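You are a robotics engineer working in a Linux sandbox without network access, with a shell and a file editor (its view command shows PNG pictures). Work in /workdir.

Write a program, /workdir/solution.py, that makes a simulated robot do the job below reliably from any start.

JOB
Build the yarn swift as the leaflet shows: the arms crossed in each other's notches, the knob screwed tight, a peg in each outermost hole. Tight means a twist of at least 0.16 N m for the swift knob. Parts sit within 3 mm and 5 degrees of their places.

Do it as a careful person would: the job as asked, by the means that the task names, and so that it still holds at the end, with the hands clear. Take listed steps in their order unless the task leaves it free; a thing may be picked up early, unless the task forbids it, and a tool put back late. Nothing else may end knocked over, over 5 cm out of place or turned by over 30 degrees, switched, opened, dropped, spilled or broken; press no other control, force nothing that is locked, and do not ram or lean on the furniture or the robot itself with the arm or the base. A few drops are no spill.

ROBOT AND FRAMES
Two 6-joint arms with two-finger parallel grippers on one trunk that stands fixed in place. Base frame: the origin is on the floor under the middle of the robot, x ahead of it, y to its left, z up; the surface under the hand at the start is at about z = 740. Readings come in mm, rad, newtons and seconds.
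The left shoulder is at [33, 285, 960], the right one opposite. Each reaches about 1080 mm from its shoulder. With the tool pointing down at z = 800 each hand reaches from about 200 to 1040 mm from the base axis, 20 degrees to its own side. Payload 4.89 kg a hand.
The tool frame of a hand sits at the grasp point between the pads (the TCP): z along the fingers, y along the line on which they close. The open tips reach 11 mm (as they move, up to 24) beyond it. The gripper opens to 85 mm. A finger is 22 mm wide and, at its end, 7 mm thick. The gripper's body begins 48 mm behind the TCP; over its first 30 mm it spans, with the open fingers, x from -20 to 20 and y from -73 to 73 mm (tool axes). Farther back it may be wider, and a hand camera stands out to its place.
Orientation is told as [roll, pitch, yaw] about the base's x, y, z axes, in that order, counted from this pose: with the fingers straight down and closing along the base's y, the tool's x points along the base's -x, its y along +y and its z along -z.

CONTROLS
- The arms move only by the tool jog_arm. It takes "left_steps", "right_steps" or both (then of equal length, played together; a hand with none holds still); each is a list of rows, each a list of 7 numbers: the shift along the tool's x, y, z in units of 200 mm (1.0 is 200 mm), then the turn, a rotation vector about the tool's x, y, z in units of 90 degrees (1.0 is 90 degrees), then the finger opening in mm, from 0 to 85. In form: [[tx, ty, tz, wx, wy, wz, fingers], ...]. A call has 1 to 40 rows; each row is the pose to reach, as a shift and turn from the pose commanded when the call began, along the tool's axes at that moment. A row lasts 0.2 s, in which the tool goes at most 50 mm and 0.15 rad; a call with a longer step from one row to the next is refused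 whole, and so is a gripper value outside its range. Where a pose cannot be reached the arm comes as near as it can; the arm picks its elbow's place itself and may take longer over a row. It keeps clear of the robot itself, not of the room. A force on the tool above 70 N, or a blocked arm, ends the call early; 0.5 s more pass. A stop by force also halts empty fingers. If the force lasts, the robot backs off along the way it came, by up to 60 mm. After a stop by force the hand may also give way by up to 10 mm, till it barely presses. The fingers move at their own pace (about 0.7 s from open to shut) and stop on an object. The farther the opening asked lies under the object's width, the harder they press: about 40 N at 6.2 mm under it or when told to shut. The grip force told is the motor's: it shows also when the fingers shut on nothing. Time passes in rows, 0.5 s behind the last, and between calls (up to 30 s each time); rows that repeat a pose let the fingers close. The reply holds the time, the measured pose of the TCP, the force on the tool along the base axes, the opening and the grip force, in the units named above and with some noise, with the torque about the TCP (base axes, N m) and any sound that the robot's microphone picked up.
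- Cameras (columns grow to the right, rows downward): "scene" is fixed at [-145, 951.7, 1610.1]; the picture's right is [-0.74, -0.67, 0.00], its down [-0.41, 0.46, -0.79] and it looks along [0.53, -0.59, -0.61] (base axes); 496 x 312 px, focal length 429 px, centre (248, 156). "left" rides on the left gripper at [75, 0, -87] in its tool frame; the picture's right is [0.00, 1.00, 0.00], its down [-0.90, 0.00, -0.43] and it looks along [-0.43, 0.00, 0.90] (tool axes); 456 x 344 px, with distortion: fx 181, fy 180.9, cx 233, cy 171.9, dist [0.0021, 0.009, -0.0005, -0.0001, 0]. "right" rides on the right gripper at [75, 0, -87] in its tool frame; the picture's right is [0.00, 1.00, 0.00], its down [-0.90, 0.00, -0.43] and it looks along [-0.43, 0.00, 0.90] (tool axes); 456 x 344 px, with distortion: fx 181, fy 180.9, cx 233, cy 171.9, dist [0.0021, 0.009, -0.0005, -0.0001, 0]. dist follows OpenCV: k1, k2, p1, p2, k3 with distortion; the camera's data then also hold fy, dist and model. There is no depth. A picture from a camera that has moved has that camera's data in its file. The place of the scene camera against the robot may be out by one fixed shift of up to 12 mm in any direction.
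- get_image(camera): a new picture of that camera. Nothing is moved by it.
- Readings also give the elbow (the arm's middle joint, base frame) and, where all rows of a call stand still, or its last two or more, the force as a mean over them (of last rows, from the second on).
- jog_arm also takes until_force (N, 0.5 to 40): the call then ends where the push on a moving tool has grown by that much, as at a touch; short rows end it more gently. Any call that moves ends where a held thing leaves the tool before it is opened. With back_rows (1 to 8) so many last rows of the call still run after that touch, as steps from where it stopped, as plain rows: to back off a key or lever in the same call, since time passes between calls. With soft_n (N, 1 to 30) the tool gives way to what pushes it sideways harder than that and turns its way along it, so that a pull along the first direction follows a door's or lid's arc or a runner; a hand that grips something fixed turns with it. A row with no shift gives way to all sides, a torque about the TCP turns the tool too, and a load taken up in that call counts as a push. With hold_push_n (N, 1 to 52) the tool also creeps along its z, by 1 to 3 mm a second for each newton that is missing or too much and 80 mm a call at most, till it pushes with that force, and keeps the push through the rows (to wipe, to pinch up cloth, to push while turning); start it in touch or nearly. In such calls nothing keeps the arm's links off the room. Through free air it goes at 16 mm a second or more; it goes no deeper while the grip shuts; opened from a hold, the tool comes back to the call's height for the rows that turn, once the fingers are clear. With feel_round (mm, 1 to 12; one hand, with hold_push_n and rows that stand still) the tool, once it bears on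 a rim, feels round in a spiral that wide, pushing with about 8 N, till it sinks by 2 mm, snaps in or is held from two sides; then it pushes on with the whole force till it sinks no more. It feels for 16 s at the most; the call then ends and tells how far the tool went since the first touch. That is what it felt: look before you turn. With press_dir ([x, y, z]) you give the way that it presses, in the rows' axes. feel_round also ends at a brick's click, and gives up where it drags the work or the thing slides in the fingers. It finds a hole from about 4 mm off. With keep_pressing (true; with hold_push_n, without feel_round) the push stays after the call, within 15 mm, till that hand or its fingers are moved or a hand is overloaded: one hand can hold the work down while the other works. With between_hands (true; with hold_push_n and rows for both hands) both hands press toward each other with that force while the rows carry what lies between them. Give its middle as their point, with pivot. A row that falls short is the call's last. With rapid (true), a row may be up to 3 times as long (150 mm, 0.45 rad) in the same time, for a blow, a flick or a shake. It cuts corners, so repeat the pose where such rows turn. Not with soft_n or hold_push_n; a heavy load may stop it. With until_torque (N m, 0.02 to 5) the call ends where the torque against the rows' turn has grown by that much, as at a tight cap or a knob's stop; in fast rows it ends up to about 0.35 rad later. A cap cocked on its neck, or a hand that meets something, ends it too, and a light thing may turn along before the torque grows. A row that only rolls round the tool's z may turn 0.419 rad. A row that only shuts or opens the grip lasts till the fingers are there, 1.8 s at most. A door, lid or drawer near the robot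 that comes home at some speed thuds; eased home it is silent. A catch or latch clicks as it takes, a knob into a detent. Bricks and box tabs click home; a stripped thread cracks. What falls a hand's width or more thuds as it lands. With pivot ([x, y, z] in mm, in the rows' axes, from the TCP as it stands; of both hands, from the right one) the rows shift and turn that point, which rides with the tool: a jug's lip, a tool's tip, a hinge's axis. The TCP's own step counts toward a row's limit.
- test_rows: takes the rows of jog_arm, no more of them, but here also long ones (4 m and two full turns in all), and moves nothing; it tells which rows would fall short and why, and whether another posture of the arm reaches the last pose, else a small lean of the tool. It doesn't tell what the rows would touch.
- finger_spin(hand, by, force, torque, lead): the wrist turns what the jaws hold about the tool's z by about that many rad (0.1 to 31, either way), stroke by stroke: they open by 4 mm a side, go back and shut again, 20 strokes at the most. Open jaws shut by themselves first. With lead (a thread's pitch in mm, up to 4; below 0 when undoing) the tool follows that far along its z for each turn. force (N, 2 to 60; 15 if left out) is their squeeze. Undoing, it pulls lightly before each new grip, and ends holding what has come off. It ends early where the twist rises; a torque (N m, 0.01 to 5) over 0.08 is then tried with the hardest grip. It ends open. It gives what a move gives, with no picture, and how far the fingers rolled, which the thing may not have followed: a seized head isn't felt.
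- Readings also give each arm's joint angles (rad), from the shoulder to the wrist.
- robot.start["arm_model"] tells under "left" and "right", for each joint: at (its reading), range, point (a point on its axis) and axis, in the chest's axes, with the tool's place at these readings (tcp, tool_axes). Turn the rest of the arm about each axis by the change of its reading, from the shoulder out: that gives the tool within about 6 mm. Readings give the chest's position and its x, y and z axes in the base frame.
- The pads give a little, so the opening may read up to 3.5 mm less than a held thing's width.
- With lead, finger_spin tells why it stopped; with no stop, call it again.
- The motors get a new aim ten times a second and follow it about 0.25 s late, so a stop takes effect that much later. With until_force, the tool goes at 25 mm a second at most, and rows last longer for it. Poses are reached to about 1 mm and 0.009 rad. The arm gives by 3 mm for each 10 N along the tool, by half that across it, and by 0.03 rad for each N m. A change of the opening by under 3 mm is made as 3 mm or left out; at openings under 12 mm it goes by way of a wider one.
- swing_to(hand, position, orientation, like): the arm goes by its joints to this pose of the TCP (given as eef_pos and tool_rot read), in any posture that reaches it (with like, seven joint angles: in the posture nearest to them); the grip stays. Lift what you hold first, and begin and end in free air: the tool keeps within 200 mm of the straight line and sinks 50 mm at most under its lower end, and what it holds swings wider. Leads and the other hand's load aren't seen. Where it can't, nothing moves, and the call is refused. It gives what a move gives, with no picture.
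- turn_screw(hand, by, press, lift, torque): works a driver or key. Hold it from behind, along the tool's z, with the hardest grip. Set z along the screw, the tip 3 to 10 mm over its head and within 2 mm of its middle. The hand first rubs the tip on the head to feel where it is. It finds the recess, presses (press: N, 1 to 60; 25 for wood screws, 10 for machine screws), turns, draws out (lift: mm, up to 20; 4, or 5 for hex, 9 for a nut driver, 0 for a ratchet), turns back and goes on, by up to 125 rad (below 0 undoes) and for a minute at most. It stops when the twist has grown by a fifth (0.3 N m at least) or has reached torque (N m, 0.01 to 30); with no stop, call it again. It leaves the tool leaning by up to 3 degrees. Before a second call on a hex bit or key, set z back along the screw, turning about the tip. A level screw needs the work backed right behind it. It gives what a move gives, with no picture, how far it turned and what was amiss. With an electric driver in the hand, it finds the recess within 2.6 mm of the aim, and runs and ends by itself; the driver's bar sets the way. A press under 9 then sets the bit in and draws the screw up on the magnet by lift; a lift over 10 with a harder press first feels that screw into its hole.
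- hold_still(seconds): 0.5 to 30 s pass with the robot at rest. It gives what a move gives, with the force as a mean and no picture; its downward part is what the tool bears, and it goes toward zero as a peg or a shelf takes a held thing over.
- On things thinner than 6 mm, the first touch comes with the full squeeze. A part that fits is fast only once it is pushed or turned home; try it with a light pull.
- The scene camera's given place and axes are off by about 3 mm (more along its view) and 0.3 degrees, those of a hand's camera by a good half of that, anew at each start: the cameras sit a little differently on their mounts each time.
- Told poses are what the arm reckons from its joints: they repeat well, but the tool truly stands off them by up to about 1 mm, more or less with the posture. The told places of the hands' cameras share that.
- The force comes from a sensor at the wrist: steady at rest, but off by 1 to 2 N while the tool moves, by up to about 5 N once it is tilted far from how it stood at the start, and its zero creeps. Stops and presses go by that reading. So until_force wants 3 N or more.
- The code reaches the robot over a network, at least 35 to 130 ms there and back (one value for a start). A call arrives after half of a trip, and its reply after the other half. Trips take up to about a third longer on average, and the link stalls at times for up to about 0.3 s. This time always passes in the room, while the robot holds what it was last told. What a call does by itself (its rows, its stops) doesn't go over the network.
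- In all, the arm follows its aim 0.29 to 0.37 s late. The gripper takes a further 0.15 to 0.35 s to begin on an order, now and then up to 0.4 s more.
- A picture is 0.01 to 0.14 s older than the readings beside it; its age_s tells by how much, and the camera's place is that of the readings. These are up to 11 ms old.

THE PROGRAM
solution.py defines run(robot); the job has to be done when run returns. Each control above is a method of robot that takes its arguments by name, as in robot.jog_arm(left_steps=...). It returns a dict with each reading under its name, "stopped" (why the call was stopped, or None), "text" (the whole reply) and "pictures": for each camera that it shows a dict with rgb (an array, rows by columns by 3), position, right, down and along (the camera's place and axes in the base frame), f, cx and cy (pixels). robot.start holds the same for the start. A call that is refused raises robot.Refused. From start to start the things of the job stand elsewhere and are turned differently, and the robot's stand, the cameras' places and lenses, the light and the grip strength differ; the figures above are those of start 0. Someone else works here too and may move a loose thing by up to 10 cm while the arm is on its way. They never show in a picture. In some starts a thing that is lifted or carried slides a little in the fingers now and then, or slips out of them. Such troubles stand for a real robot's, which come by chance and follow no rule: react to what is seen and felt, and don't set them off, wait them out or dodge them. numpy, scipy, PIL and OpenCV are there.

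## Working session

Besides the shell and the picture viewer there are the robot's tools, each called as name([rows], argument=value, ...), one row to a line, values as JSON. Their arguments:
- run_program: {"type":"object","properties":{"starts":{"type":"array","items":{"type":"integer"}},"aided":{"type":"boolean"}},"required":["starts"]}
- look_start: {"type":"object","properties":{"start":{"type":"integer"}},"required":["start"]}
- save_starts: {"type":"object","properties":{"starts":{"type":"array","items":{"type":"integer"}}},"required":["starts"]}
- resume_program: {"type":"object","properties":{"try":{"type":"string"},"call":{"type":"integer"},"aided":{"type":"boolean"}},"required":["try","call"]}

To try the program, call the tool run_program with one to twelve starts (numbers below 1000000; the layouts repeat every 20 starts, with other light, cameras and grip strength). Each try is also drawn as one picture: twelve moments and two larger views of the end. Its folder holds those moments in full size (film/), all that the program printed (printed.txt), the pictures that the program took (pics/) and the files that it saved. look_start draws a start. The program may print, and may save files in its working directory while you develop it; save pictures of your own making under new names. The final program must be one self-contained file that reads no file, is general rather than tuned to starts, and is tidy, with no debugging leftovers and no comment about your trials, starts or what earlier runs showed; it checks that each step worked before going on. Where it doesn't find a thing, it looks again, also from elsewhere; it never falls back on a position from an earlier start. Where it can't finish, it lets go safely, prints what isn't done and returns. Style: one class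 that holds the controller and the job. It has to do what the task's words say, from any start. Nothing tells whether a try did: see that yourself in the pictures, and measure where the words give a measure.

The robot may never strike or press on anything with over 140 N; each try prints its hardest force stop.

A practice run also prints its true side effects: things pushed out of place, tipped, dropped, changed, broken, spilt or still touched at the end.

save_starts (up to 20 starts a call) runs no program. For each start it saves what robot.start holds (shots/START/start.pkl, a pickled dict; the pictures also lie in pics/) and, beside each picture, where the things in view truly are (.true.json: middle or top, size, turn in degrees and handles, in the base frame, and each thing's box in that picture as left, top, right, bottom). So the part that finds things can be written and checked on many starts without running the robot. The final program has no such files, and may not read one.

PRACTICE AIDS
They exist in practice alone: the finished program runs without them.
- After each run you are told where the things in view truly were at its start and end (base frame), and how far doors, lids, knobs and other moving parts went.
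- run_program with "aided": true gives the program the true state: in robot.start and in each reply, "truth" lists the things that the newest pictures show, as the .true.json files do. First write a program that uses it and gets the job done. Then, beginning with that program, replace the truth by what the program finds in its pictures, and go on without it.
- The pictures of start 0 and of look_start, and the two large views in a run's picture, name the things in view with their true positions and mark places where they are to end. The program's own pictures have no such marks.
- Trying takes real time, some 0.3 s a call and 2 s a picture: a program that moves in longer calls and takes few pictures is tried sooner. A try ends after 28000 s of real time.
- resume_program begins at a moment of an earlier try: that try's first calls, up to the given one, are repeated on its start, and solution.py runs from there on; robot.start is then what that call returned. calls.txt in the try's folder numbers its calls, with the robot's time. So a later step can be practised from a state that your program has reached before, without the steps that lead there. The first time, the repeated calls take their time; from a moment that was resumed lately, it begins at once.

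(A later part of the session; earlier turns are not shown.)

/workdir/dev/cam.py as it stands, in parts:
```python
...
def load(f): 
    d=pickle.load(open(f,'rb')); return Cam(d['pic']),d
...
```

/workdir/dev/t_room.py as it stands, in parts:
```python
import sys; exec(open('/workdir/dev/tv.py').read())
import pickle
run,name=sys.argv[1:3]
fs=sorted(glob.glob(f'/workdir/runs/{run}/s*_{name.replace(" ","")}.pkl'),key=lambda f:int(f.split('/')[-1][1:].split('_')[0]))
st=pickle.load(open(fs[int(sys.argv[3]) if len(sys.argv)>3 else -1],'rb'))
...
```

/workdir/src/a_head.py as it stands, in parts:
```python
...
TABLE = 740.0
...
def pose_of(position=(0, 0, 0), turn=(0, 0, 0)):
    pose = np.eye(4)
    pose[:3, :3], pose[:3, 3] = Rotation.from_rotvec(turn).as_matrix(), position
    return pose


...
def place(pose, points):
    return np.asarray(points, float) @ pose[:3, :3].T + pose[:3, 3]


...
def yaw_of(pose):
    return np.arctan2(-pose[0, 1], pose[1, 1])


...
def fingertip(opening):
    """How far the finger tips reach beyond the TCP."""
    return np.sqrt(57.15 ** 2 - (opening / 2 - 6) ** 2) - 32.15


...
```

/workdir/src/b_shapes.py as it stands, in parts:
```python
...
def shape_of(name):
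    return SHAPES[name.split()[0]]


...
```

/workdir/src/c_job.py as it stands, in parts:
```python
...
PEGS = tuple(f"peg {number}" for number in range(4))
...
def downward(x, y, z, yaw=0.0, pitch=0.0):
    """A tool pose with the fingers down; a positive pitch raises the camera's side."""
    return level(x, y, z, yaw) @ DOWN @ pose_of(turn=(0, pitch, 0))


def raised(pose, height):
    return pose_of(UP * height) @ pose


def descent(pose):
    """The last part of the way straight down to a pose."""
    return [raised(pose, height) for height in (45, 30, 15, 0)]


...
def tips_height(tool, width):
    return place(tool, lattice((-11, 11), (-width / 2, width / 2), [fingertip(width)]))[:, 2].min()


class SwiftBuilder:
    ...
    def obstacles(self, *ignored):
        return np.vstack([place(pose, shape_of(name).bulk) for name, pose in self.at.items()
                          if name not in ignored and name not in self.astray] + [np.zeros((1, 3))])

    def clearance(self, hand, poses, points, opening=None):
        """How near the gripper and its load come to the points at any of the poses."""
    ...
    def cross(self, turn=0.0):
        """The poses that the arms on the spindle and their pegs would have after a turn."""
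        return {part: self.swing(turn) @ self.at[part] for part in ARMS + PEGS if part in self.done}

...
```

```bash
cd /workdir; python3 - <<'EOF'
import pickle,numpy as np
st=pickle.load(open('/workdir/shots/4/start.pkl','rb'))
m=st['arm_model']['right']; print(type(m), m.keys() if isinstance(m,dict) else len(m))
for k,v in m.items(): print(k, v)
EOF
grep -c . runs/025_start60/log.txt; sed -n 2,6p runs/025_start60/log.txt | cut -c1-200; ls dev; ls runs | cut -c1-3 | uniq -c | tr '\n' ' '
```

```text
<class 'dict'> dict_keys(['at', 'range', 'point', 'axis', 'slides', 'tcp', 'tool_axes'])
at [0.17837, 0.04416, 0.0, 1.81026, 1.85459, 1.57132, 0.17872]
range [[-2.96706, 2.96706], [-1.65806, 1.95477], [0.0, 0.0], [0.03491, 2.86234], [-1.15192, 4.76475], [-2.96706, 2.96706], [-3.05433, 3.05433]]
point [[60.0, -420.0, 0.0], [35.5, -284.2, 0.0], [35.5, -284.2, 0.0], [77.2, -409.8, 424.6], [447.6, -343.0, 314.9], [425.1, -218.0, 314.9], [523.5, -200.3, 214.9]]
axis [[0.0, 0.0, 1.0], [-0.1774, 0.9841, 0.0], [0.0, 0.0, 0.0], [-0.1774, 0.9841, 0.0], [0.1774, -0.9841, 0.0], [-0.9841, -0.1774, -0.0002], [0.0003, -0.0005, -1.0]]
slides [False, False, False, False, False, False, False]
tcp [523.6, -200.4, 72.9]
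tool_axes [[-1.0, 0.0003, -0.0003], [0.0003, 1.0, -0.0005], [0.0003, -0.0005, -1.0]]
194
v1lc4 v2rc6 v3rc8 v4lc10 v5lc16 foot measured [539.4 149.3 740. ] 1.0
v6lc19 foot measured [539.8 149.  740. ] 1.0
v7lc22 v8lc26 v9lc30 v10lc34 v11lc38 plan [540. 149.] [540. 119.] 0.0 34.5
v12lc42 foot measured [540.4 148.8 740. ] 1.0
v13lc46 foot measured [540.8 149.1 740. ] 1.0
a.png
a_head_022.py
b.png
b_shapes_022.py
base0.py
base1.py
c.png
c_job_014.py
c_job_022.py
c_job_v1.py
c_job_v2.py
cam.py
col.py
e1.py
e2.py
e3.py
e4.py
e5.py
e6.py
e7.py
e8.py
hook.py
m1.png
mont.py
strip.py
sv
t_cal.py
t_err.py
t_fit.py
t_geo.py
t_h3.py
t_hand.py
t_hand2.py
t_ident.py
t_map.py
t_marg.py
t_meas.py
t_mount.py
t_peg.py
t_plan.py
t_room.py
t_short.py
t_show.py
t_show2.py
t_survey.py
t_trouble.py
tab.py
tv.py
v0.py
      1 001       1 003       1 004       1 005       1 006       1 007      10 008      10 009       3 010       1 011      12 012       1 013       6 014       1 015       1 016      12 017       1 018       8 019       2 020       8 021      12 022       6 023      12 024      12 025 
```

```bash
cd /workdir; cat > dev/t_acc.py <<'EOF'
import sys; exec(open('/workdir/dev/tv.py').read())
import pickle
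def gripper_boxes(opening):
    half, tip = opening / 2, fingertip(opening)
    wide=62+opening/8
    boxes = [(-20, 20, -wide, wide, -78, -48), (-38, 38, -66, 66, -150, -66),
             (38, 100, -25, 25, -125, -70), (-65, 65, -65, 65, -400, -150)]
    for side in (-1, 1):
        for x, out, near, far in ((11, 8, 0, 10), (11, 15, 10, 36), (20, 33, 36, 70)):
            boxes.append((-x, x, *sorted((side * half, side * (half + out))), tip - far, tip - near))
    return np.array(boxes, float).reshape(-1, 3, 2)
for run,name in [('025_start62','washer'),('025_start66','washer'),('025_start114','washer'),('025_start113','knob'),('025_start67','peg 1'),('025_start115','peg 1'),('025_start79','peg 1')]:
    fs=sorted(glob.glob(f'/workdir/runs/{run}/s*_{name.replace(" ","")}.pkl'),key=lambda f:int(f.split('/')[-1][1:].split('_')[0]))
    b=SwiftBuilder.__new__(SwiftBuilder); vars(b).update(pickle.load(open(fs[2],'rb')))
    pose,shape=b.at[name],shape_of(name); toward=np.arctan2(pose[1,2],pose[0,2]); low=place(pose,shape.bulk)[:,2].min()
    G=[]
    if name in PEGS:
        for z,fl,p,dy in product((25,60,88),(0,np.pi),(-.45,0,.4,.8,1.0),(0,-.4,.4)): G.append(((0,0,z),toward+fl+dy,p,(z,round(fl),p,dy)))
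    elif name=='knob':
        for fl,p in product((0,np.pi),(-.45,0,.4,.8,1.)): G.append((shape.hold,toward+fl,p,(round(fl),p)))
    else:
        for y,p in product(np.radians(np.arange(-180,180,15)),(0,.25,.45,.8,1.0)): G.append((shape.hold,y,p,(round(np.degrees(y)),p)))
    others=cKDTree(b.obstacles(*b.done,name)); turns=[0.]
    for side in (-1,1):
        for t in side*np.arange(.1,1.2,.1):
            if min(others.query(place(P,shape_of(k).bulk))[0].min() for k,P in b.cross(t).items())<18: break
            turns.append(t)
    fixed=b.obstacles(name,*b.cross()); fixed=fixed[fixed[:,2]>low+2]
    res=[]
    for hold,y,p,tag in G:
        tool=downward(*place(pose,hold),y,p)@pose_of((0,0,-shape.depth)); tool=raised(tool,max(0,max(TABLE+.8,low-2.5)-tips_height(tool,shape.width)))
        for mode in ('vert','axial'):
            poses=descent(tool) if mode=='vert' else [tool@pose_of((0,0,-d)) for d in (0,20,40,60)]+[raised(tool@pose_of((0,0,-60)),30)]
            op=shape.width+10; r0=b.clearance('left',poses,fixed,op)
            if r0<1: continue
            r,t=max((b.clearance('left',poses,np.vstack([place(P,shape_of(k).bulk) for k,P in b.cross(t).items()]),op),t) for t in turns)
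            res.append((round(min(r0,r),1),mode,tag,round(t,1),round(np.degrees(yaw_of(tool)))))
    print(run,name,'turns',round(min(turns),1),round(max(turns),1),'r',np.linalg.norm(place(pose,shape.middle)[:2]-b.at['foot'][:2,3]).round())
    for mode in ('vert','axial'): print('   ',*[r for r in sorted(res,key=lambda r:-r[0]) if r[1]==mode][:4],sep='\n    ')
EOF
python3 dev/t_acc.py | sed 's/np.float64//g' | grep -v '^ *$'
```

```text
025_start62 washer turns -0.6 0.6 r 197.0
    ((22.1), 'vert', (90, 0), (-0.6), 90)
    ((21.8), 'vert', (-90, 0), (0.6), -90)
    ((20.7), 'vert', (-90, 0.25), (-0.6), -90)
    ((19.0), 'vert', (-90, 0.45), (-0.6), -90)
    ((22.1), 'axial', (90, 0), (-0.6), 90)
    ((21.8), 'axial', (-90, 0), (0.6), -90)
    ((20.7), 'axial', (-90, 0.25), (-0.6), -90)
    ((19.0), 'axial', (-90, 0.45), (-0.6), -90)
025_start66 washer turns -1.1 1.1 r 55.0
    ((4.5), 'vert', (-75, 0.25), (0.3), -75)
    ((4.1), 'vert', (-75, 0), (0.3), -75)
    ((4.1), 'vert', (105, 0), (0.3), 105)
    ((1.2), 'vert', (-60, 0.25), (0.4), -60)
    ((4.5), 'axial', (-75, 0.25), (0.3), -75)
    ((4.1), 'axial', (-75, 0), (0.3), -75)
    ((4.1), 'axial', (105, 0), (0.3), 105)
    ((1.2), 'axial', (-60, 0.25), (0.4), -60)
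025_start114 washer turns -1.1 1.1 r 46.0
    ((0.4), 'vert', (-75, 0.45), (-0.9), -75)
    ((0.2), 'vert', (-90, 0.45), (-1.1), -90)
    ((0.0), 'vert', (-105, 0.8), (1.1), -105)
    ((0.0), 'vert', (-105, 1.0), (1.1), -105)
    ((0.4), 'axial', (-75, 0.45), (-0.9), -75)
    ((0.2), 'axial', (-90, 0.45), (-1.1), -90)
    ((0.0), 'axial', (-105, 0.8), (1.1), -105)
    ((0.0), 'axial', (-105, 1.0), (1.1), -105)
025_start113 knob turns -1.1 1.1 r 102.0
    ((9.4), 'vert', (0, -0.45), (0.8), 157)
    ((8.0), 'vert', (3, 0.4), (0.8), -23)
    ((2.7), 'vert', (0, 0), 0.0, 157)
    ((2.7), 'vert', (3, 0), 0.0, -23)
    ((9.4), 'axial', (0, -0.45), (0.8), 157)
    ((8.0), 'axial', (3, 0.4), (0.8), -23)
    ((2.7), 'axial', (0, 0), 0.0, 157)
    ((2.7), 'axial', (3, 0), 0.0, -23)
025_start67 peg 1 turns -0.4 0.6 r 93.0
    ((11.7), 'vert', (88, 0, 1.0, 0.4), (-0.4), 154)
    ((10.5), 'vert', (88, 0, 0.8, 0.4), (-0.4), 154)
    ((7.2), 'vert', (88, 3, -0.45, 0.4), (-0.4), -26)
    ((7.1), 'vert', (88, 0, 0.4, 0.4), (-0.4), 154)
    ((11.7), 'axial', (88, 0, 1.0, 0.4), (-0.4), 154)
    ((10.5), 'axial', (88, 0, 0.8, 0.4), (-0.4), 154)
    ((7.2), 'axial', (88, 3, -0.45, 0.4), (-0.4), -26)
    ((7.1), 'axial', (88, 0, 0.4, 0.4), (-0.4), 154)
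025_start115 peg 1 turns -0.3 0.5 r 84.0
    ((14.1), 'vert', (88, 0, 1.0, -0.4), (-0.3), 78)
    ((12.6), 'vert', (88, 0, 0.8, -0.4), (-0.3), 78)
    ((10.6), 'vert', (88, 0, 1.0, 0), (-0.2), 101)
    ((9.9), 'vert', (88, 0, 0.4, -0.4), (-0.3), 78)
    ((14.1), 'axial', (88, 0, 1.0, -0.4), (-0.3), 78)
    ((12.6), 'axial', (88, 0, 0.8, -0.4), (-0.3), 78)
    ((10.6), 'axial', (88, 0, 1.0, 0), (-0.1), 101)
    ((9.9), 'axial', (88, 0, 0.4, -0.4), (-0.3), 78)
025_start79 peg 1 turns -1.1 1.1 r 237.0
    ((15.8), 'vert', (88, 0, 1.0, -0.4), (1.1), 150)
    ((14.9), 'vert', (88, 3, 0.4, -0.4), (-0.2), -30)
    ((14.8), 'vert', (88, 0, -0.45, -0.4), (-0.2), 150)
    ((14.5), 'vert', (88, 0, 0, -0.4), (-0.3), 150)
    ((15.8), 'axial', (88, 0, 1.0, -0.4), (1.1), 150)
    ((14.9), 'axial', (88, 3, 0.4, -0.4), (-0.2), -30)
    ((14.8), 'axial', (88, 0, -0.45, -0.4), (-0.2), 150)
    ((14.5), 'axial', (88, 0, 0, -0.4), (-0.3), 150)
```

```bash
cd /workdir; grep -B6 -A3 'no clear way' runs/025_start116/log.txt | cut -c1-200; grep -B3 'held up' runs/025_start113/log.txt | cut -c1-420; grep -h '!!' runs/025_*/log.txt | grep -v -E 'finger_spin|left the tool' | cut -c1-300
```

```text
v76rc396 foot seen [419.9 167.5] 1.0
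upper seen [ 0.4  1.1 -0. ] -1.3 0.99
-- peg 0 t 613.8 call 396
turn cross 0.0 -857 -857
v77rc401 block measured [ 614.8 -262.3  740. ] 0.99
v78rc404 block measured [ 614.6 -261.8  740. ] 0.99
SETBACK peg 0 the right hand has no clear way
-- peg 0 t 626.6 call 433
v79lc444 v80lc448 v81lc452 v82lc453 foot seen [419.9 167.9] 1.0
upper seen [ 0.3  0.7 -0.1] 0.4 0.89
knob searched near [579. -58. 758.] 0.3
v334rc1307 v335lc1309 v336rc1311 v337lc1313 v338rc1315 v339lc1317 knob searched table [ 264. -636.  812.] 0.7
  !! 1322 jog_arm t 1426.0 ['right hand out of reach, approached as far as the arm can: row 14 (row 14: joint 6 at its end (1 is at the shoulder); short by 3.0 mm and 0.017 rad)']
SETBACK knob the right hand was held up on its way
  !! 1322 jog_arm t 1426.0 ['right hand out of reach, approached as far as the arm can: row 14 (row 14: joint 6 at its end (1 is at the shoulder); short by 3.0 mm and 0.017 rad)']
```

```bash
cd /workdir; ls; cat mk.sh; wc -l src/*.py dev/hook.py; cat src/a_head.py
```

```text
__pycache__
dev
mk.sh
pics
runs
shots
solution.py
src
start0
#!/bin/sh
cd /workdir; cat src/a_head.py src/b_shapes.py src/c_job.py > solution.py
[ -n "$2" ] && echo "_DROP = lambda rng: $2" >> solution.py
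[ "$1" = dev ] && cat dev/hook.py >> solution.py
python3 -m py_compile solution.py && wc -l solution.py
  303 src/a_head.py
  126 src/b_shapes.py
  972 src/c_job.py
   60 dev/hook.py
 1461 total
"""Builds the yarn swift: foot, bush, two crossed arms, washer, knob and four pegs.

Lengths are mm, angles rad. A pose is a 4 x 4 matrix in the base frame; a thing's own
origin is the middle of its underside.
"""
from itertools import product
from types import SimpleNamespace as Record

import cv2
import numpy as np
from scipy.spatial import ConvexHull, cKDTree
from scipy.spatial.transform import Rotation

TABLE = 740.0
UP = np.array([0.0, 0.0, 1.0])
DOWN = np.diag([-1.0, 1.0, -1.0, 1.0])

# Lightness, redness and greenness against the table top, each as (low, high).
COLOURS = {
    "table": ((-0.4, 0.4), (-0.1, 0.08), (-0.03, 0.03)),
    "green": ((-1.6, -0.35), (-0.45, 0.05), (0.08, 0.4)),
    "white": ((0.1, 1.2), (0.12, 0.4), (-0.05, 0.03)),
    "grey": ((-1.0, 1.2), (0.14, 0.4), (-0.05, 0.03)),
    "beech": ((-0.6, 0.6), (0.55, 1.2), (0.015, 0.14)),
    "brass": ((-1.5, 0.7), (0.95, 2.0), (0.14, 0.5)),
    "black": ((-2.2, -0.45), (0.11, 0.35), (-0.07, 0.01)),
    "red": ((-2.0, -0.3), (0.55, 1.5), (-0.4, -0.1)),
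    "brown": ((-1.6, -0.25), (0.45, 1.2), (-0.1, 0.0)),
    "paper": ((-0.35, 0.6), (0.17, 0.45), (-0.05, 0.03)),
}
COLOUR_SLACK = np.array([0.15, 0.07, 0.03], np.float32)


# ---------------------------------------------------------------- geometry

def pose_of(position=(0, 0, 0), turn=(0, 0, 0)):
    pose = np.eye(4)
    pose[:3, :3], pose[:3, 3] = Rotation.from_rotvec(turn).as_matrix(), position
    return pose


def level(x, y, z, yaw=0.0):
    return pose_of((x, y, z), (0, 0, yaw))


def place(pose, points):
    return np.asarray(points, float) @ pose[:3, :3].T + pose[:3, 3]


def inverse(pose):
    return np.linalg.inv(pose)


def turn_of(pose):
    return Rotation.from_matrix(pose[:3, :3]).as_rotvec()


def yaw_of(pose):
    return np.arctan2(-pose[0, 1], pose[1, 1])


def tilt_of(pose):
    return np.arccos(np.clip(pose[2, 2], -1, 1))


def wrapped(angle, period=2 * np.pi):
    return (angle + period / 2) % period - period / 2


def ring(radius, z=0.0, x=0.0, count=48):
    angle = np.arange(count) * 2 * np.pi / count
    return np.c_[x + radius * np.cos(angle), radius * np.sin(angle), np.full(count, z)]


def lathe(*profile):
    """A convex round piece from its (radius, height) corners."""
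    return np.vstack([ring(radius, z) for radius, z in profile])


def lattice(xs, ys, zs):
    return np.stack(np.meshgrid(xs, ys, zs, indexing="ij"), -1).reshape(-1, 3).astype(float)


def fingertip(opening):
    """How far the finger tips reach beyond the TCP."""
    return np.sqrt(57.15 ** 2 - (opening / 2 - 6) ** 2) - 32.15


def gripper_boxes(opening):
    """Boxes that hold the gripper, as ranges along the tool's x, y and z."""
    half, tip = opening / 2, fingertip(opening)
    boxes = [(-20, 20, -73, 73, -78, -48), (-38, 38, -66, 66, -150, -66),
             (38, 100, -25, 25, -125, -70), (-65, 65, -65, 65, -400, -150)]
    for side in (-1, 1):
        for x, out, near, far in ((11, 8, 0, 10), (11, 15, 10, 36), (20, 33, 36, 70)):
            boxes.append((-x, x, *sorted((side * half, side * (half + out))), tip - far, tip - near))
    return np.array(boxes, float).reshape(-1, 3, 2)


# ---------------------------------------------------------------- pictures

def project(view, points):
    q = (np.asarray(points, float) - view.camera[:3, 3]) @ view.camera[:3, :3]
    depth = np.maximum(q[..., 2], 1.0)
    x, y = np.clip(q[..., 0] / depth, -2.5, 2.5), np.clip(q[..., 1] / depth, -2.5, 2.5)
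    k1, k2, p1, p2, k3 = view.dist
    r2 = x * x + y * y
    radial = 1 + r2 * (k1 + r2 * (k2 + r2 * k3))
    u = x * radial + 2 * p1 * x * y + p2 * (r2 + 2 * x * x)
    v = y * radial + p1 * (r2 + 2 * y * y) + 2 * p2 * x * y
    return np.stack([u, v], -1) * view.focal + view.centre


def sample(image, pixels):
    flat = np.asarray(pixels, np.float32).reshape(len(pixels), -1, 2)
    values = cv2.remap(image, flat[..., 0], flat[..., 1], cv2.INTER_LINEAR)
    return values.reshape(pixels.shape[:-1] + image.shape[2:])


def masked(view, pieces, pose):
    """The view without what lies behind these convex pieces."""
    clear = view.clear.copy()
    for piece in pieces:
        hull = cv2.convexHull(np.round(project(view, place(pose, piece))).astype(np.int32))
        cv2.fillConvexPoly(clear, hull, 0.0)
        cv2.polylines(clear, [hull], True, 0.0, 2)
    return Record(**{**vars(view), "clear": clear})


def camera_pose(picture):
    pose = np.eye(4)
    left, _, right = np.linalg.svd(np.array([picture["right"], picture["down"], picture["along"]]).T)
    pose[:3, :3], pose[:3, 3] = left @ right, picture["position"]
    return pose


def make_view(picture, tool, mount, opening):
    """A picture with its camera, the gripper masked, and colours told against the table's."""
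    rgb = picture["rgb"].astype(np.float32)
    view = Record(rgb=cv2.GaussianBlur(rgb, (0, 0), 0.6), tool=tool, camera=tool @ mount,
                  focal=np.array([picture["f"], picture.get("fy", picture["f"])]),
                  centre=np.array([picture["cx"], picture["cy"]]),
                  dist=np.array(picture.get("dist", np.zeros(5))),
                  clear=np.zeros(rgb.shape[:2], np.float32))
    view.clear[2:-2, 2:-2] = 1
    boxes = [lattice(*box) for box in gripper_boxes(opening)]
    links = [np.vstack([knuckle, lattice((-20, 20), [side * 73], [-55])]) for side, knuckle in ((-1, boxes[6]), (1, boxes[9]))]
    view = masked(view, [boxes[0], *boxes[4:], *links], tool)
    red, green, blue = cv2.split(np.log(cv2.GaussianBlur(rgb, (0, 0), 0.8) + 4))
    colour = np.dstack([(red + green + blue) / 3, red - blue, green - (red + blue) / 2])
    seen = colour[::2, ::2][view.clear[::2, ::2] > 0]
    seen = seen[seen[:, 0] > np.percentile(seen[:, 0], 35)]
    view.colour = colour - np.median(seen[seen[:, 1] < np.percentile(seen[:, 1], 35)], axis=0)
    return view


def likeness(colour, name):
    low, high = np.array(COLOURS[name], np.float32).T
    excess = np.maximum(low - colour, colour - high).clip(0) / COLOUR_SLACK
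    return np.exp(-(excess ** 2).sum(-1))


def chart(views, colour, z, xs, ys):
    """A map of a colour at one height, fused from the views, and where it was seen."""
    points = lattice(xs, ys, [z]).reshape(len(xs), len(ys), 3)
    total, weight = np.zeros((2, len(xs), len(ys)), np.float32)
    for view in views:
        pixels = project(view, points)
        nearness = (300 / np.linalg.norm(points - view.camera[:3, 3], axis=-1)) ** 4
        share = sample(view.clear, pixels) * nearness
        total += share * sample(likeness(view.colour, colour), pixels)
        weight += share
    return total / np.maximum(weight, 1e-6), (weight > 1e-3).astype(np.float32)


def match(views, pattern, yaws, middle, span, z, cell=2.0):
    """Scores each place and yaw round a middle for a pattern of coloured spots.

    A pattern lists (colour, weight, spots), the spots of one entry lying at one height.
    """
    pad = int(max(np.linalg.norm(spots[:, :2], axis=1).max() for _, _, spots in pattern) / cell) + 2
    counts = (np.ones(2) * span / cell).astype(int)
    xs, ys = (at + cell * np.arange(-n - pad, n + pad + 1) for at, n in zip(middle, counts))
    charts = {key: chart(views, key[0], z + key[1], xs, ys)
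              for key in {(colour, spots[0, 2]) for colour, _, spots in pattern}}
    scores = np.zeros((len(yaws), 2 * counts[0] + 1, 2 * counts[1] + 1), np.float32)
    for score, yaw in zip(scores, yaws):
        for colour, weight, spots in pattern:
            kernel = np.zeros((2 * pad + 1, 2 * pad + 1), np.float32)
            cells = np.round(place(level(0, 0, 0, yaw), spots)[:, :2] / cell).astype(int) + pad
            np.add.at(kernel, tuple(cells.T), 1 / len(spots))
            found, seen = (cv2.matchTemplate(layer, kernel, cv2.TM_CCORR) for layer in charts[colour, spots[0, 2]])
            score += weight * found / np.maximum(seen, 0.6)
    best = scores.argmax(0)
    return Record(score=scores.max(0), yaw=np.asarray(yaws)[best], places=lattice(xs[pad:-pad], ys[pad:-pad], [z]))


def outline(view, shape, pose):
    """Points on a thing's silhouette, rims and holes (own frame), their pixels and outward directions."""
    eye = view.camera[:3, 3]

    def flat(points):
        ray = place(pose, points) - eye
        return (200 * ray[:, :2] / np.maximum(-ray[:, 2:], 5)).astype(np.float32)

    def around(points):
        return points[cv2.convexHull(flat(points), returnPoints=False)[:, 0]]

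    def walk(loop, spacing):
        closed = np.vstack([loop, loop[:1]])
        run = np.r_[0, np.cumsum(np.linalg.norm(np.diff(closed, axis=0), axis=1))]
        marks = np.arange(0.5, run[-1] - 0.5, spacing)[:, None] + (0, 0.3)
        return np.stack([np.interp(marks, run, axis) for axis in closed.T], -1)

    def depth(steps, loop):
        hull = flat(loop)
        return np.array([cv2.pointPolygonTest(hull, spot, True) for spot in flat(steps[:, 0]).tolist()])

    bodies, found = [around(piece) for piece in shape.pieces], []
    for body in bodies:
        steps = walk(body, shape.spacing)
        found.append(steps[np.all([depth(steps, other) < (9 if other is body else -1) for other in bodies], axis=0)])
    for rim in shape.rims:
        steps = walk(around(rim), shape.spacing)
        found.append(steps[depth(steps, bodies[0]) > 3])
    for ends in shape.holes if abs(pose[2, 2]) > 0.5 else ():
        far, near = sorted(ends, key=lambda end: place(pose, end[0])[2])
        steps = walk(around(far)[::-1], 1.2)
        found += [walk(around(near)[::-1], 1.2), steps[depth(steps, around(near)) > 2]]
    points, ahead = np.vstack(found).transpose(1, 0, 2)
    pixels = project(view, place(pose, points))
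    along = project(view, place(pose, ahead)) - pixels
    normals = np.c_[-along[:, 1], along[:, 0]] / np.maximum(np.linalg.norm(along, axis=1, keepdims=True), 1e-9)
    usable = np.minimum(sample(view.clear, pixels + 2 * normals), sample(view.clear, pixels - 2 * normals)) > 0.99
    return points[usable], pixels[usable], normals[usable]


def find_edges(view, shape, pose, reach):
    """Looks across the expected outline, up to `reach` pixels, for the thing's true edge."""
    points, pixels, normals = outline(view, shape, pose)
    if not len(points):
        return Record(view=view, points=points, pixels=pixels, normals=normals, weight=np.zeros(0))
    steps = np.arange(-reach - 2, reach + 2.1, 0.5)
    line = pixels[:, None] + steps[None, :, None] * normals[:, None]
    aside = np.c_[-normals[:, 1], normals[:, 0]][:, None]
    rgb, colour = (sum(sample(image, line + k * aside) for k in (-0.8, 0, 0.8)) / 3 for image in (view.rgb, view.colour))
    own = np.max([likeness(colour, name) for name in shape.colours], axis=0)
    contrast = np.linalg.norm((colour[:, 6:-2] - colour[:, 2:-6]) * (1, 1.5, 2), axis=-1)
    merit = contrast * (0.25 + own[:, :-8]) * (1.4 - own[:, 8:]) * sample(view.clear, line)[:, 4:-4]
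    merit *= 1 - 0.3 * (steps[4:-4] / reach) ** 2
    rows, at = np.arange(len(points)), merit.argmax(1) + 4
    change = rgb[rows, at + 3] - rgb[rows, at - 3]
    slope = np.einsum("nsc,nc->ns", np.gradient(rgb, axis=1), change).clip(0) ** 3
    slope *= np.abs(np.arange(len(steps)) - at[:, None]) <= 4
    offset = (slope * steps).sum(1) / np.maximum(slope.sum(1), 1e-9)
    return Record(view=view, points=points, pixels=pixels + offset[:, None] * normals, normals=normals,
                  weight=np.clip(merit.max(1) / 0.15, 0, 1))


def misses(edges, pose):
    """How far, in pixels, the edges that were found lie outside the outline at this pose."""
    return ((edges.pixels - project(edges.view, place(pose, edges.points))) * edges.normals).sum(1)


def solve(residuals, weight, spread, guess, tolerance):
    """Robust least squares; `spread` says how far from zero each unknown is likely to be."""
    for _ in range(6):
        now = residuals(guess)
        slopes = np.stack([(residuals(guess + 1e-3 * step) - now) * 1e3 for step in np.diag(spread)], -1)
        trust = weight / (1 + (now / tolerance) ** 2) ** 2
        normal = slopes.T @ (trust[:, None] * slopes) + np.eye(len(spread))
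        guess = guess - spread * np.linalg.solve(normal, slopes.T @ (trust * now) + guess / spread)
    return guess


def fit(views, shape, pose, spread, reach=5, frame=None):
    """Moves a thing's outline onto its edges in pictures.

    `spread` holds the likely shifts and turns along the axes of `frame`, which also is their
    pivot. Gives the pose and its quality, the share of the visible outline that lies on edges.
    """
    frame = level(*place(pose, shape.middle)) if frame is None else frame
    spread = np.maximum(np.r_[spread, 0.3], 1e-6)
    local = inverse(frame) @ pose

    def moved(change):
        return frame @ pose_of(change[:3], change[3:6]) @ local

    def residuals(change):
        return np.concatenate([misses(edge, moved(change)) for edge in edges]) - change[6]

    change = np.zeros(7)
    for span, tolerance in ((reach, reach / 2), (2, 1.2), (1.5, 0.7)):
        edges = [find_edges(view, shape, moved(change), span) for view in views]
        weight = np.concatenate([edge.weight for edge in edges])
        if len(weight) < 12:
            return Record(pose=pose, quality=0.0)
        change = solve(residuals, weight, spread, change, tolerance)
    return Record(pose=moved(change), quality=float(np.mean(weight * (np.abs(residuals(change)) < 0.7))))


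def best_fit(views, shape, poses, *options):
    return max((fit(views, shape, pose, *options) for pose in poses), key=lambda found: found.quality)
```

```bash
cd /workdir; cat src/b_shapes.py; cat dev/hook.py
```

```text
# ---------------------------------------------------------------- the things

def round_pattern(colour, radius, z, inner=0.0):
    spots = np.vstack([ring(r, z, count=24) for r in np.linspace(inner + 3, radius - 3, 4)])
    return [(colour, 1.0, spots), (colour, -1.0, np.vstack([ring(radius + 7, z), ring(radius + 11, z)]))]


def bar_pattern(colour, length, width, z):
    xs, ys = np.arange(4 - length / 2, length / 2, 8), np.arange(4 - width / 2, width / 2, 5)
    return [(colour, 1.0, lattice(xs, ys, [z])),
            (colour, -0.5, lattice(xs, [-width / 2 - 9, width / 2 + 9], [z])),
            (colour, -0.5, lattice(np.outer((-1, 1), length / 2 + np.array([6, 10, 14])).ravel(), ys, [z]))]


def block_pattern(sockets):
    pattern = [(colour, weight / 2, spots) for colour, weight, spots in bar_pattern("brown", 180, 60, 20)]
    for z in (50, 75, 100):
        pattern += [("red", 0.25, lattice(sockets, [-2, 0, 2], [z])),
                    ("red", -0.25, lattice(np.add.outer(sockets, (-22.5, 22.5)).ravel(), [-2, 0, 2], [z]))]
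    return pattern


def leaflet_pattern():
    across = np.arange(-200, 201, 10)
    pattern = [("paper", 0.3, lattice([6], across, [12])), ("paper", -0.3, lattice([-12], across, [0]))]
    for z in (25, 60, 100):
        pattern += [("paper", 0.25, lattice([z / 2], np.r_[across[:4], across[::4], across[-4:]], [z])),
                    ("paper", -0.15, lattice([z / 2], [-230, -220, 220, 230], [z]))]
    return pattern


def slab(length, width, *heights):
    return lattice(np.linspace(-length / 2, length / 2, length // 10 + 1),
                   np.linspace(-width / 2, width / 2, width // 10 + 1), heights)


def thing(colours=(), pieces=(), rims=(), holes=(), spacing=2.5, pattern=None, yaws=(0.0,), bulk=None,
          tilts=(0.0,), axis=(0, 1, 0), quality=0.7, **grasp):
    """What is known of one kind of thing.

    Its look: colours, convex pieces, rims and holes, a pattern to search for at these yaws, and
    the least quality of a true fit. The room it takes (bulk) and the tilts about an axis at which
    it can rest. How it is held: its width, the point that the pads hold, and how far that is beyond the TCP.
    """
    bulk = np.vstack(pieces) if bulk is None else bulk
    return Record(colours=colours, pieces=pieces, rims=rims, holes=holes, spacing=spacing, pattern=pattern, yaws=yaws,
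                  bulk=bulk, middle=(bulk.min(0) + bulk.max(0)) / 2, tilts=tilts, axis=np.array(axis),
                  quality=quality, **grasp)


def bore(radius, low, high, x=0.0):
    return ring(radius, low, x, 24), ring(radius, high, x, 24)


def arm(web, offset):
    ends = [lattice(xs, (-15, 15), (0, 18)) for xs in ((-180, -15.5), (15.5, 180))]
    holes = [bore(5.3, *web)] + [bore(4.1, 0, 18, x) for x in (-160, -130, -100, 100, 130, 160)]
    return thing(["beech"], ends + [lattice((-20, 20), (-15, 15), web)], holes=holes, spacing=4,
                 pattern=bar_pattern("beech", 360, 30, 14), yaws=np.radians(np.arange(0, 180, 2)),
                 bulk=slab(360, 30, 0, 18), tilts=(0, np.pi / 2, np.pi), axis=(1, 0, 0), quality=0.84,
                 width=30, hold=(offset, 0, 9), depth=17.5)


SOCKETS = np.array([-67.5, -22.5, 22.5, 67.5])
LEAFLET = lattice([0], np.arange(-210, 211, 15), np.arange(0, 271, 15))
LEAFLET[:, 0] = LEAFLET[:, 2] / 2
SHAPES = {
    "foot": thing(["green"], [lathe((72, 1.5), (72, 9.2), (70.8, 10.9))], spacing=3,
                  pattern=round_pattern("green", 72, 8, inner=30),
                  bulk=lathe((72, 0), (72, 8), (57, 12), (43, 17), (28, 21), (14, 25), (14, 45), (5, 57), (5, 69), (5, 81), (3, 93)),
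                  quality=0.55, width=28, hold=(0, 0, 35), depth=15),
    "bush": thing(["grey"], [lathe((17.85, 0), (17.85, 12))], [ring(17.85, 12)], [bore(5.3, 0, 12)], 1.5,
                  round_pattern("white", 18, 12, inner=6), tilts=(0, np.pi / 2), quality=0.6,
                  width=36, hold=(0, 0, 6), depth=19.5),
    "washer": thing(["brass"], [lathe((15.9, 0), (15.9, 5))], [ring(15.9, 5)], [bore(5.3, 0, 5)], 1.5,
                    round_pattern("brass", 16, 5, inner=6), quality=0.55, width=32, hold=(0, 0, 2.5), depth=21),
    "knob": thing(["black"], [lathe((9.5, 0), (9.5, 16)), lathe((16.8, 16), (16.8, 25.5), (16.2, 27), (14.8, 28))],
                  spacing=1.5, pattern=round_pattern("black", 17, 24), tilts=(0, 1.14, np.pi / 2, np.pi),
                  width=34, hold=(0, 0, 21.5), depth=13.5),
    "peg": thing(["red"], [lathe((2.5, 0), (3.7, 1.5), (3.7, 17)), lathe((6.7, 16), (6.7, 91)),
                           lathe((6.7, 90), (8.5, 95), (8.5, 100), (5, 104))],
                 spacing=1.5, pattern=bar_pattern("red", 100, 14, 7), yaws=np.radians(np.arange(0, 180, 5)),
                 bulk=np.vstack([ring(7, z, count=8) for z in range(0, 105, 8)]), tilts=(1.55,), quality=0.6,
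                 width=14, hold=(0, 0, 60), depth=15),
    "lower": arm((0, 9), 0),
    "upper": arm((9, 18), 32),
    "block": thing(["brown"], [lattice((-90, 90), (-30, 30), (0, 23))], spacing=3, pattern=block_pattern(SOCKETS),
                   yaws=np.radians(np.arange(0, 180, 3)), bulk=slab(180, 60, 0, 23)),
    "board": thing(pattern=bar_pattern("brown", 210, 70, 8), yaws=np.radians(np.arange(0, 180, 5)), bulk=slab(210, 70, 8)),
    "leaflet": thing(pattern=leaflet_pattern(), yaws=np.radians(np.arange(-30, 31, 2)), bulk=LEAFLET),
}


def shape_of(name):
    return SHAPES[name.split()[0]]


def notch_depth(view, pose):
    """How plainly a notch shows on top of an arm: the steps in lightness at both of its edges."""
    steps = []
    for edge in (-15.5, 15.5):
        spots = lattice(edge + np.arange(-7, 7.1), (-11, -9, 9, 11), [18])
        profile = sample(view.colour, project(view, place(pose, spots)))[:, 0].reshape(-1, 4).mean(1)
        steps.append(np.abs(profile[3:] - profile[:-3]).max())
    return np.mean(steps)


def shows_peg(views, pose):
    """Whether a peg stands at a pose, going by the views that show its shaft."""
    shaft, shares = place(pose, lattice([0], [0], np.arange(30, 96, 4))), []
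    for view in views:
        pixels = project(view, shaft)
        seen = sample(view.clear, pixels) > 0.99
        if seen.sum() > 5:
            shares.append(likeness(sample(view.colour, pixels)[seen], "red").mean())
    print("shares", np.round(shares, 2), end=" ")
    return sum(shares) > 0.68 * len(shares)


def resting(shape, where, tilt):
    """The pose of a thing that lies tilted with its middle over a level pose."""
    tilted = pose_of(turn=tilt * shape.axis)
    x, y, _ = place(tilted, shape.middle)
    return where @ pose_of((-x, -y, -place(tilted, shape.bulk)[:, 2].min())) @ tilted


# ======== dev hooks
import pickle as _pk, traceback as _tb
_DROP = globals().get('_DROP', None)
class _Dev(SwiftBuilder):
    n = 0
    def look(self, hand):
        r = self.robot.get_image(camera=hand); picture = r["pictures"][hand]
        tool = self.measured(hand)
        _Dev.n += 1
        pic = dict(picture); pic['rgb'] = cv2.imencode('.png', picture['rgb'])[1]
        who = '/'.join(f.name for f in _tb.extract_stack()[:-1] if f.name in dir(SwiftBuilder) and f.name not in ('build', 'do'))
        _pk.dump(dict(pic=pic, tool=tool, mount=self.mount[hand], told=self.told_mount[hand], hand=hand, opening=self.reading[hand + '_opening'], truth=r.get('truth'),
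                      at=dict(self.at), load=self.load[hand] and dict(vars(self.load[hand])), done=list(self.done), who=who, t=self.reading['t'], aim=self.aim[hand],
                      astray=set(self.astray), table=self.table, holes=self.holes, direction=self.direction), open(f'v{_Dev.n:03d}.pkl', 'wb'))
        print(f'v{_Dev.n}{hand[0]}c{self.robot.calls}', end=' ')
        return make_view(picture, tool, self.mount[hand], self.reading[hand + "_opening"])
    def next_step(self):
        s = super().next_step()
        return None if s == self.robot.plan.get('until') else s
    def do(self, step, again):
        _pk.dump({k: v for k, v in vars(self).items() if k not in ('robot', 'reading')}, open(f's{self.robot.calls:03d}_{step.replace(" ", "")}.pkl', 'wb'))
        print('--', step, 't', self.reading['t'], 'call', self.robot.calls)
        if step == 'tightening' and self.robot.plan.get('skip'):
            holes = [(carrier, side) for carrier in ARMS for side in (-1, 1)]
            self.holes = dict(zip(PEGS, holes)); self.done.add(step); return
        super().do(step, again)
class _Rob:
    def __init__(self, r):
        self._r = r; self.calls = 0; self.start = r.start; self.Refused = r.Refused
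        self.rng = np.random.default_rng(int(abs(r.start['pictures']['left']['rgb'][::7, ::7].astype(int).sum())))
        self.plan = _DROP(self.rng) if _DROP else {}
    def __getattr__(self, k):
        f = getattr(self._r, k)
        def g(**kw):
            self.calls += 1
            for h in HANDS:
                load = self.b.load[h]
                if k == 'jog_arm' and load and self.plan.get(load.name) and h + '_steps' in kw and len(kw[h + '_steps']) > 5 and 'until_force' not in kw:
                    rows = kw[h + '_steps']; at = max(2, int(self.plan.pop(load.name) * len(rows)))
                    kw[h + '_steps'] = [r[:6] + [load.width + 8 if i >= at else r[6]] for i, r in enumerate(rows[:at + 4])]
                    print('  DROP', load.name, at, len(rows))
                    out = f(**kw); out['stopped'] = 'left the tool'; return out
            out = f(**kw)
            if k != 'test_rows' and (out.get('stopped') and 'until_force' not in kw or 'heard' in out['text'] or 'short' in out['text']):
                print('  !!', self.calls, k, 't', out.get('t'), [l[:150] for l in out['text'].split('\n') if not l.startswith(('left_', 'right_', 't:', 'chest', 'left joints', 'right joints', 'truth', 'strokes', 'fingers'))])
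            return out
        return g
def run(robot):
    import io, contextlib
    with open('log.txt', 'w', buffering=1) as f, contextlib.redirect_stdout(f):
        r = _Rob(robot); r.b = b = _Dev(r)
        if globals().get('_STATE'):
            vars(b).update(_pk.loads(_STATE)); b.aim = {h: b.measured(h) for h in HANDS}
        try: b.build()
        except Exception: _tb.print_exc(file=f)
        print('END t', b.reading['t'], len(b.done))
    L = open('log.txt').readlines()
    print(' | '.join(l[l.index('SETBACK') + 8:].strip() for l in L if 'SETBACK' in l)[:500], ''.join(l for l in L[-2:] if 'END' in l or 'Error' in l or 'Stopped' in l)[-250:])
```

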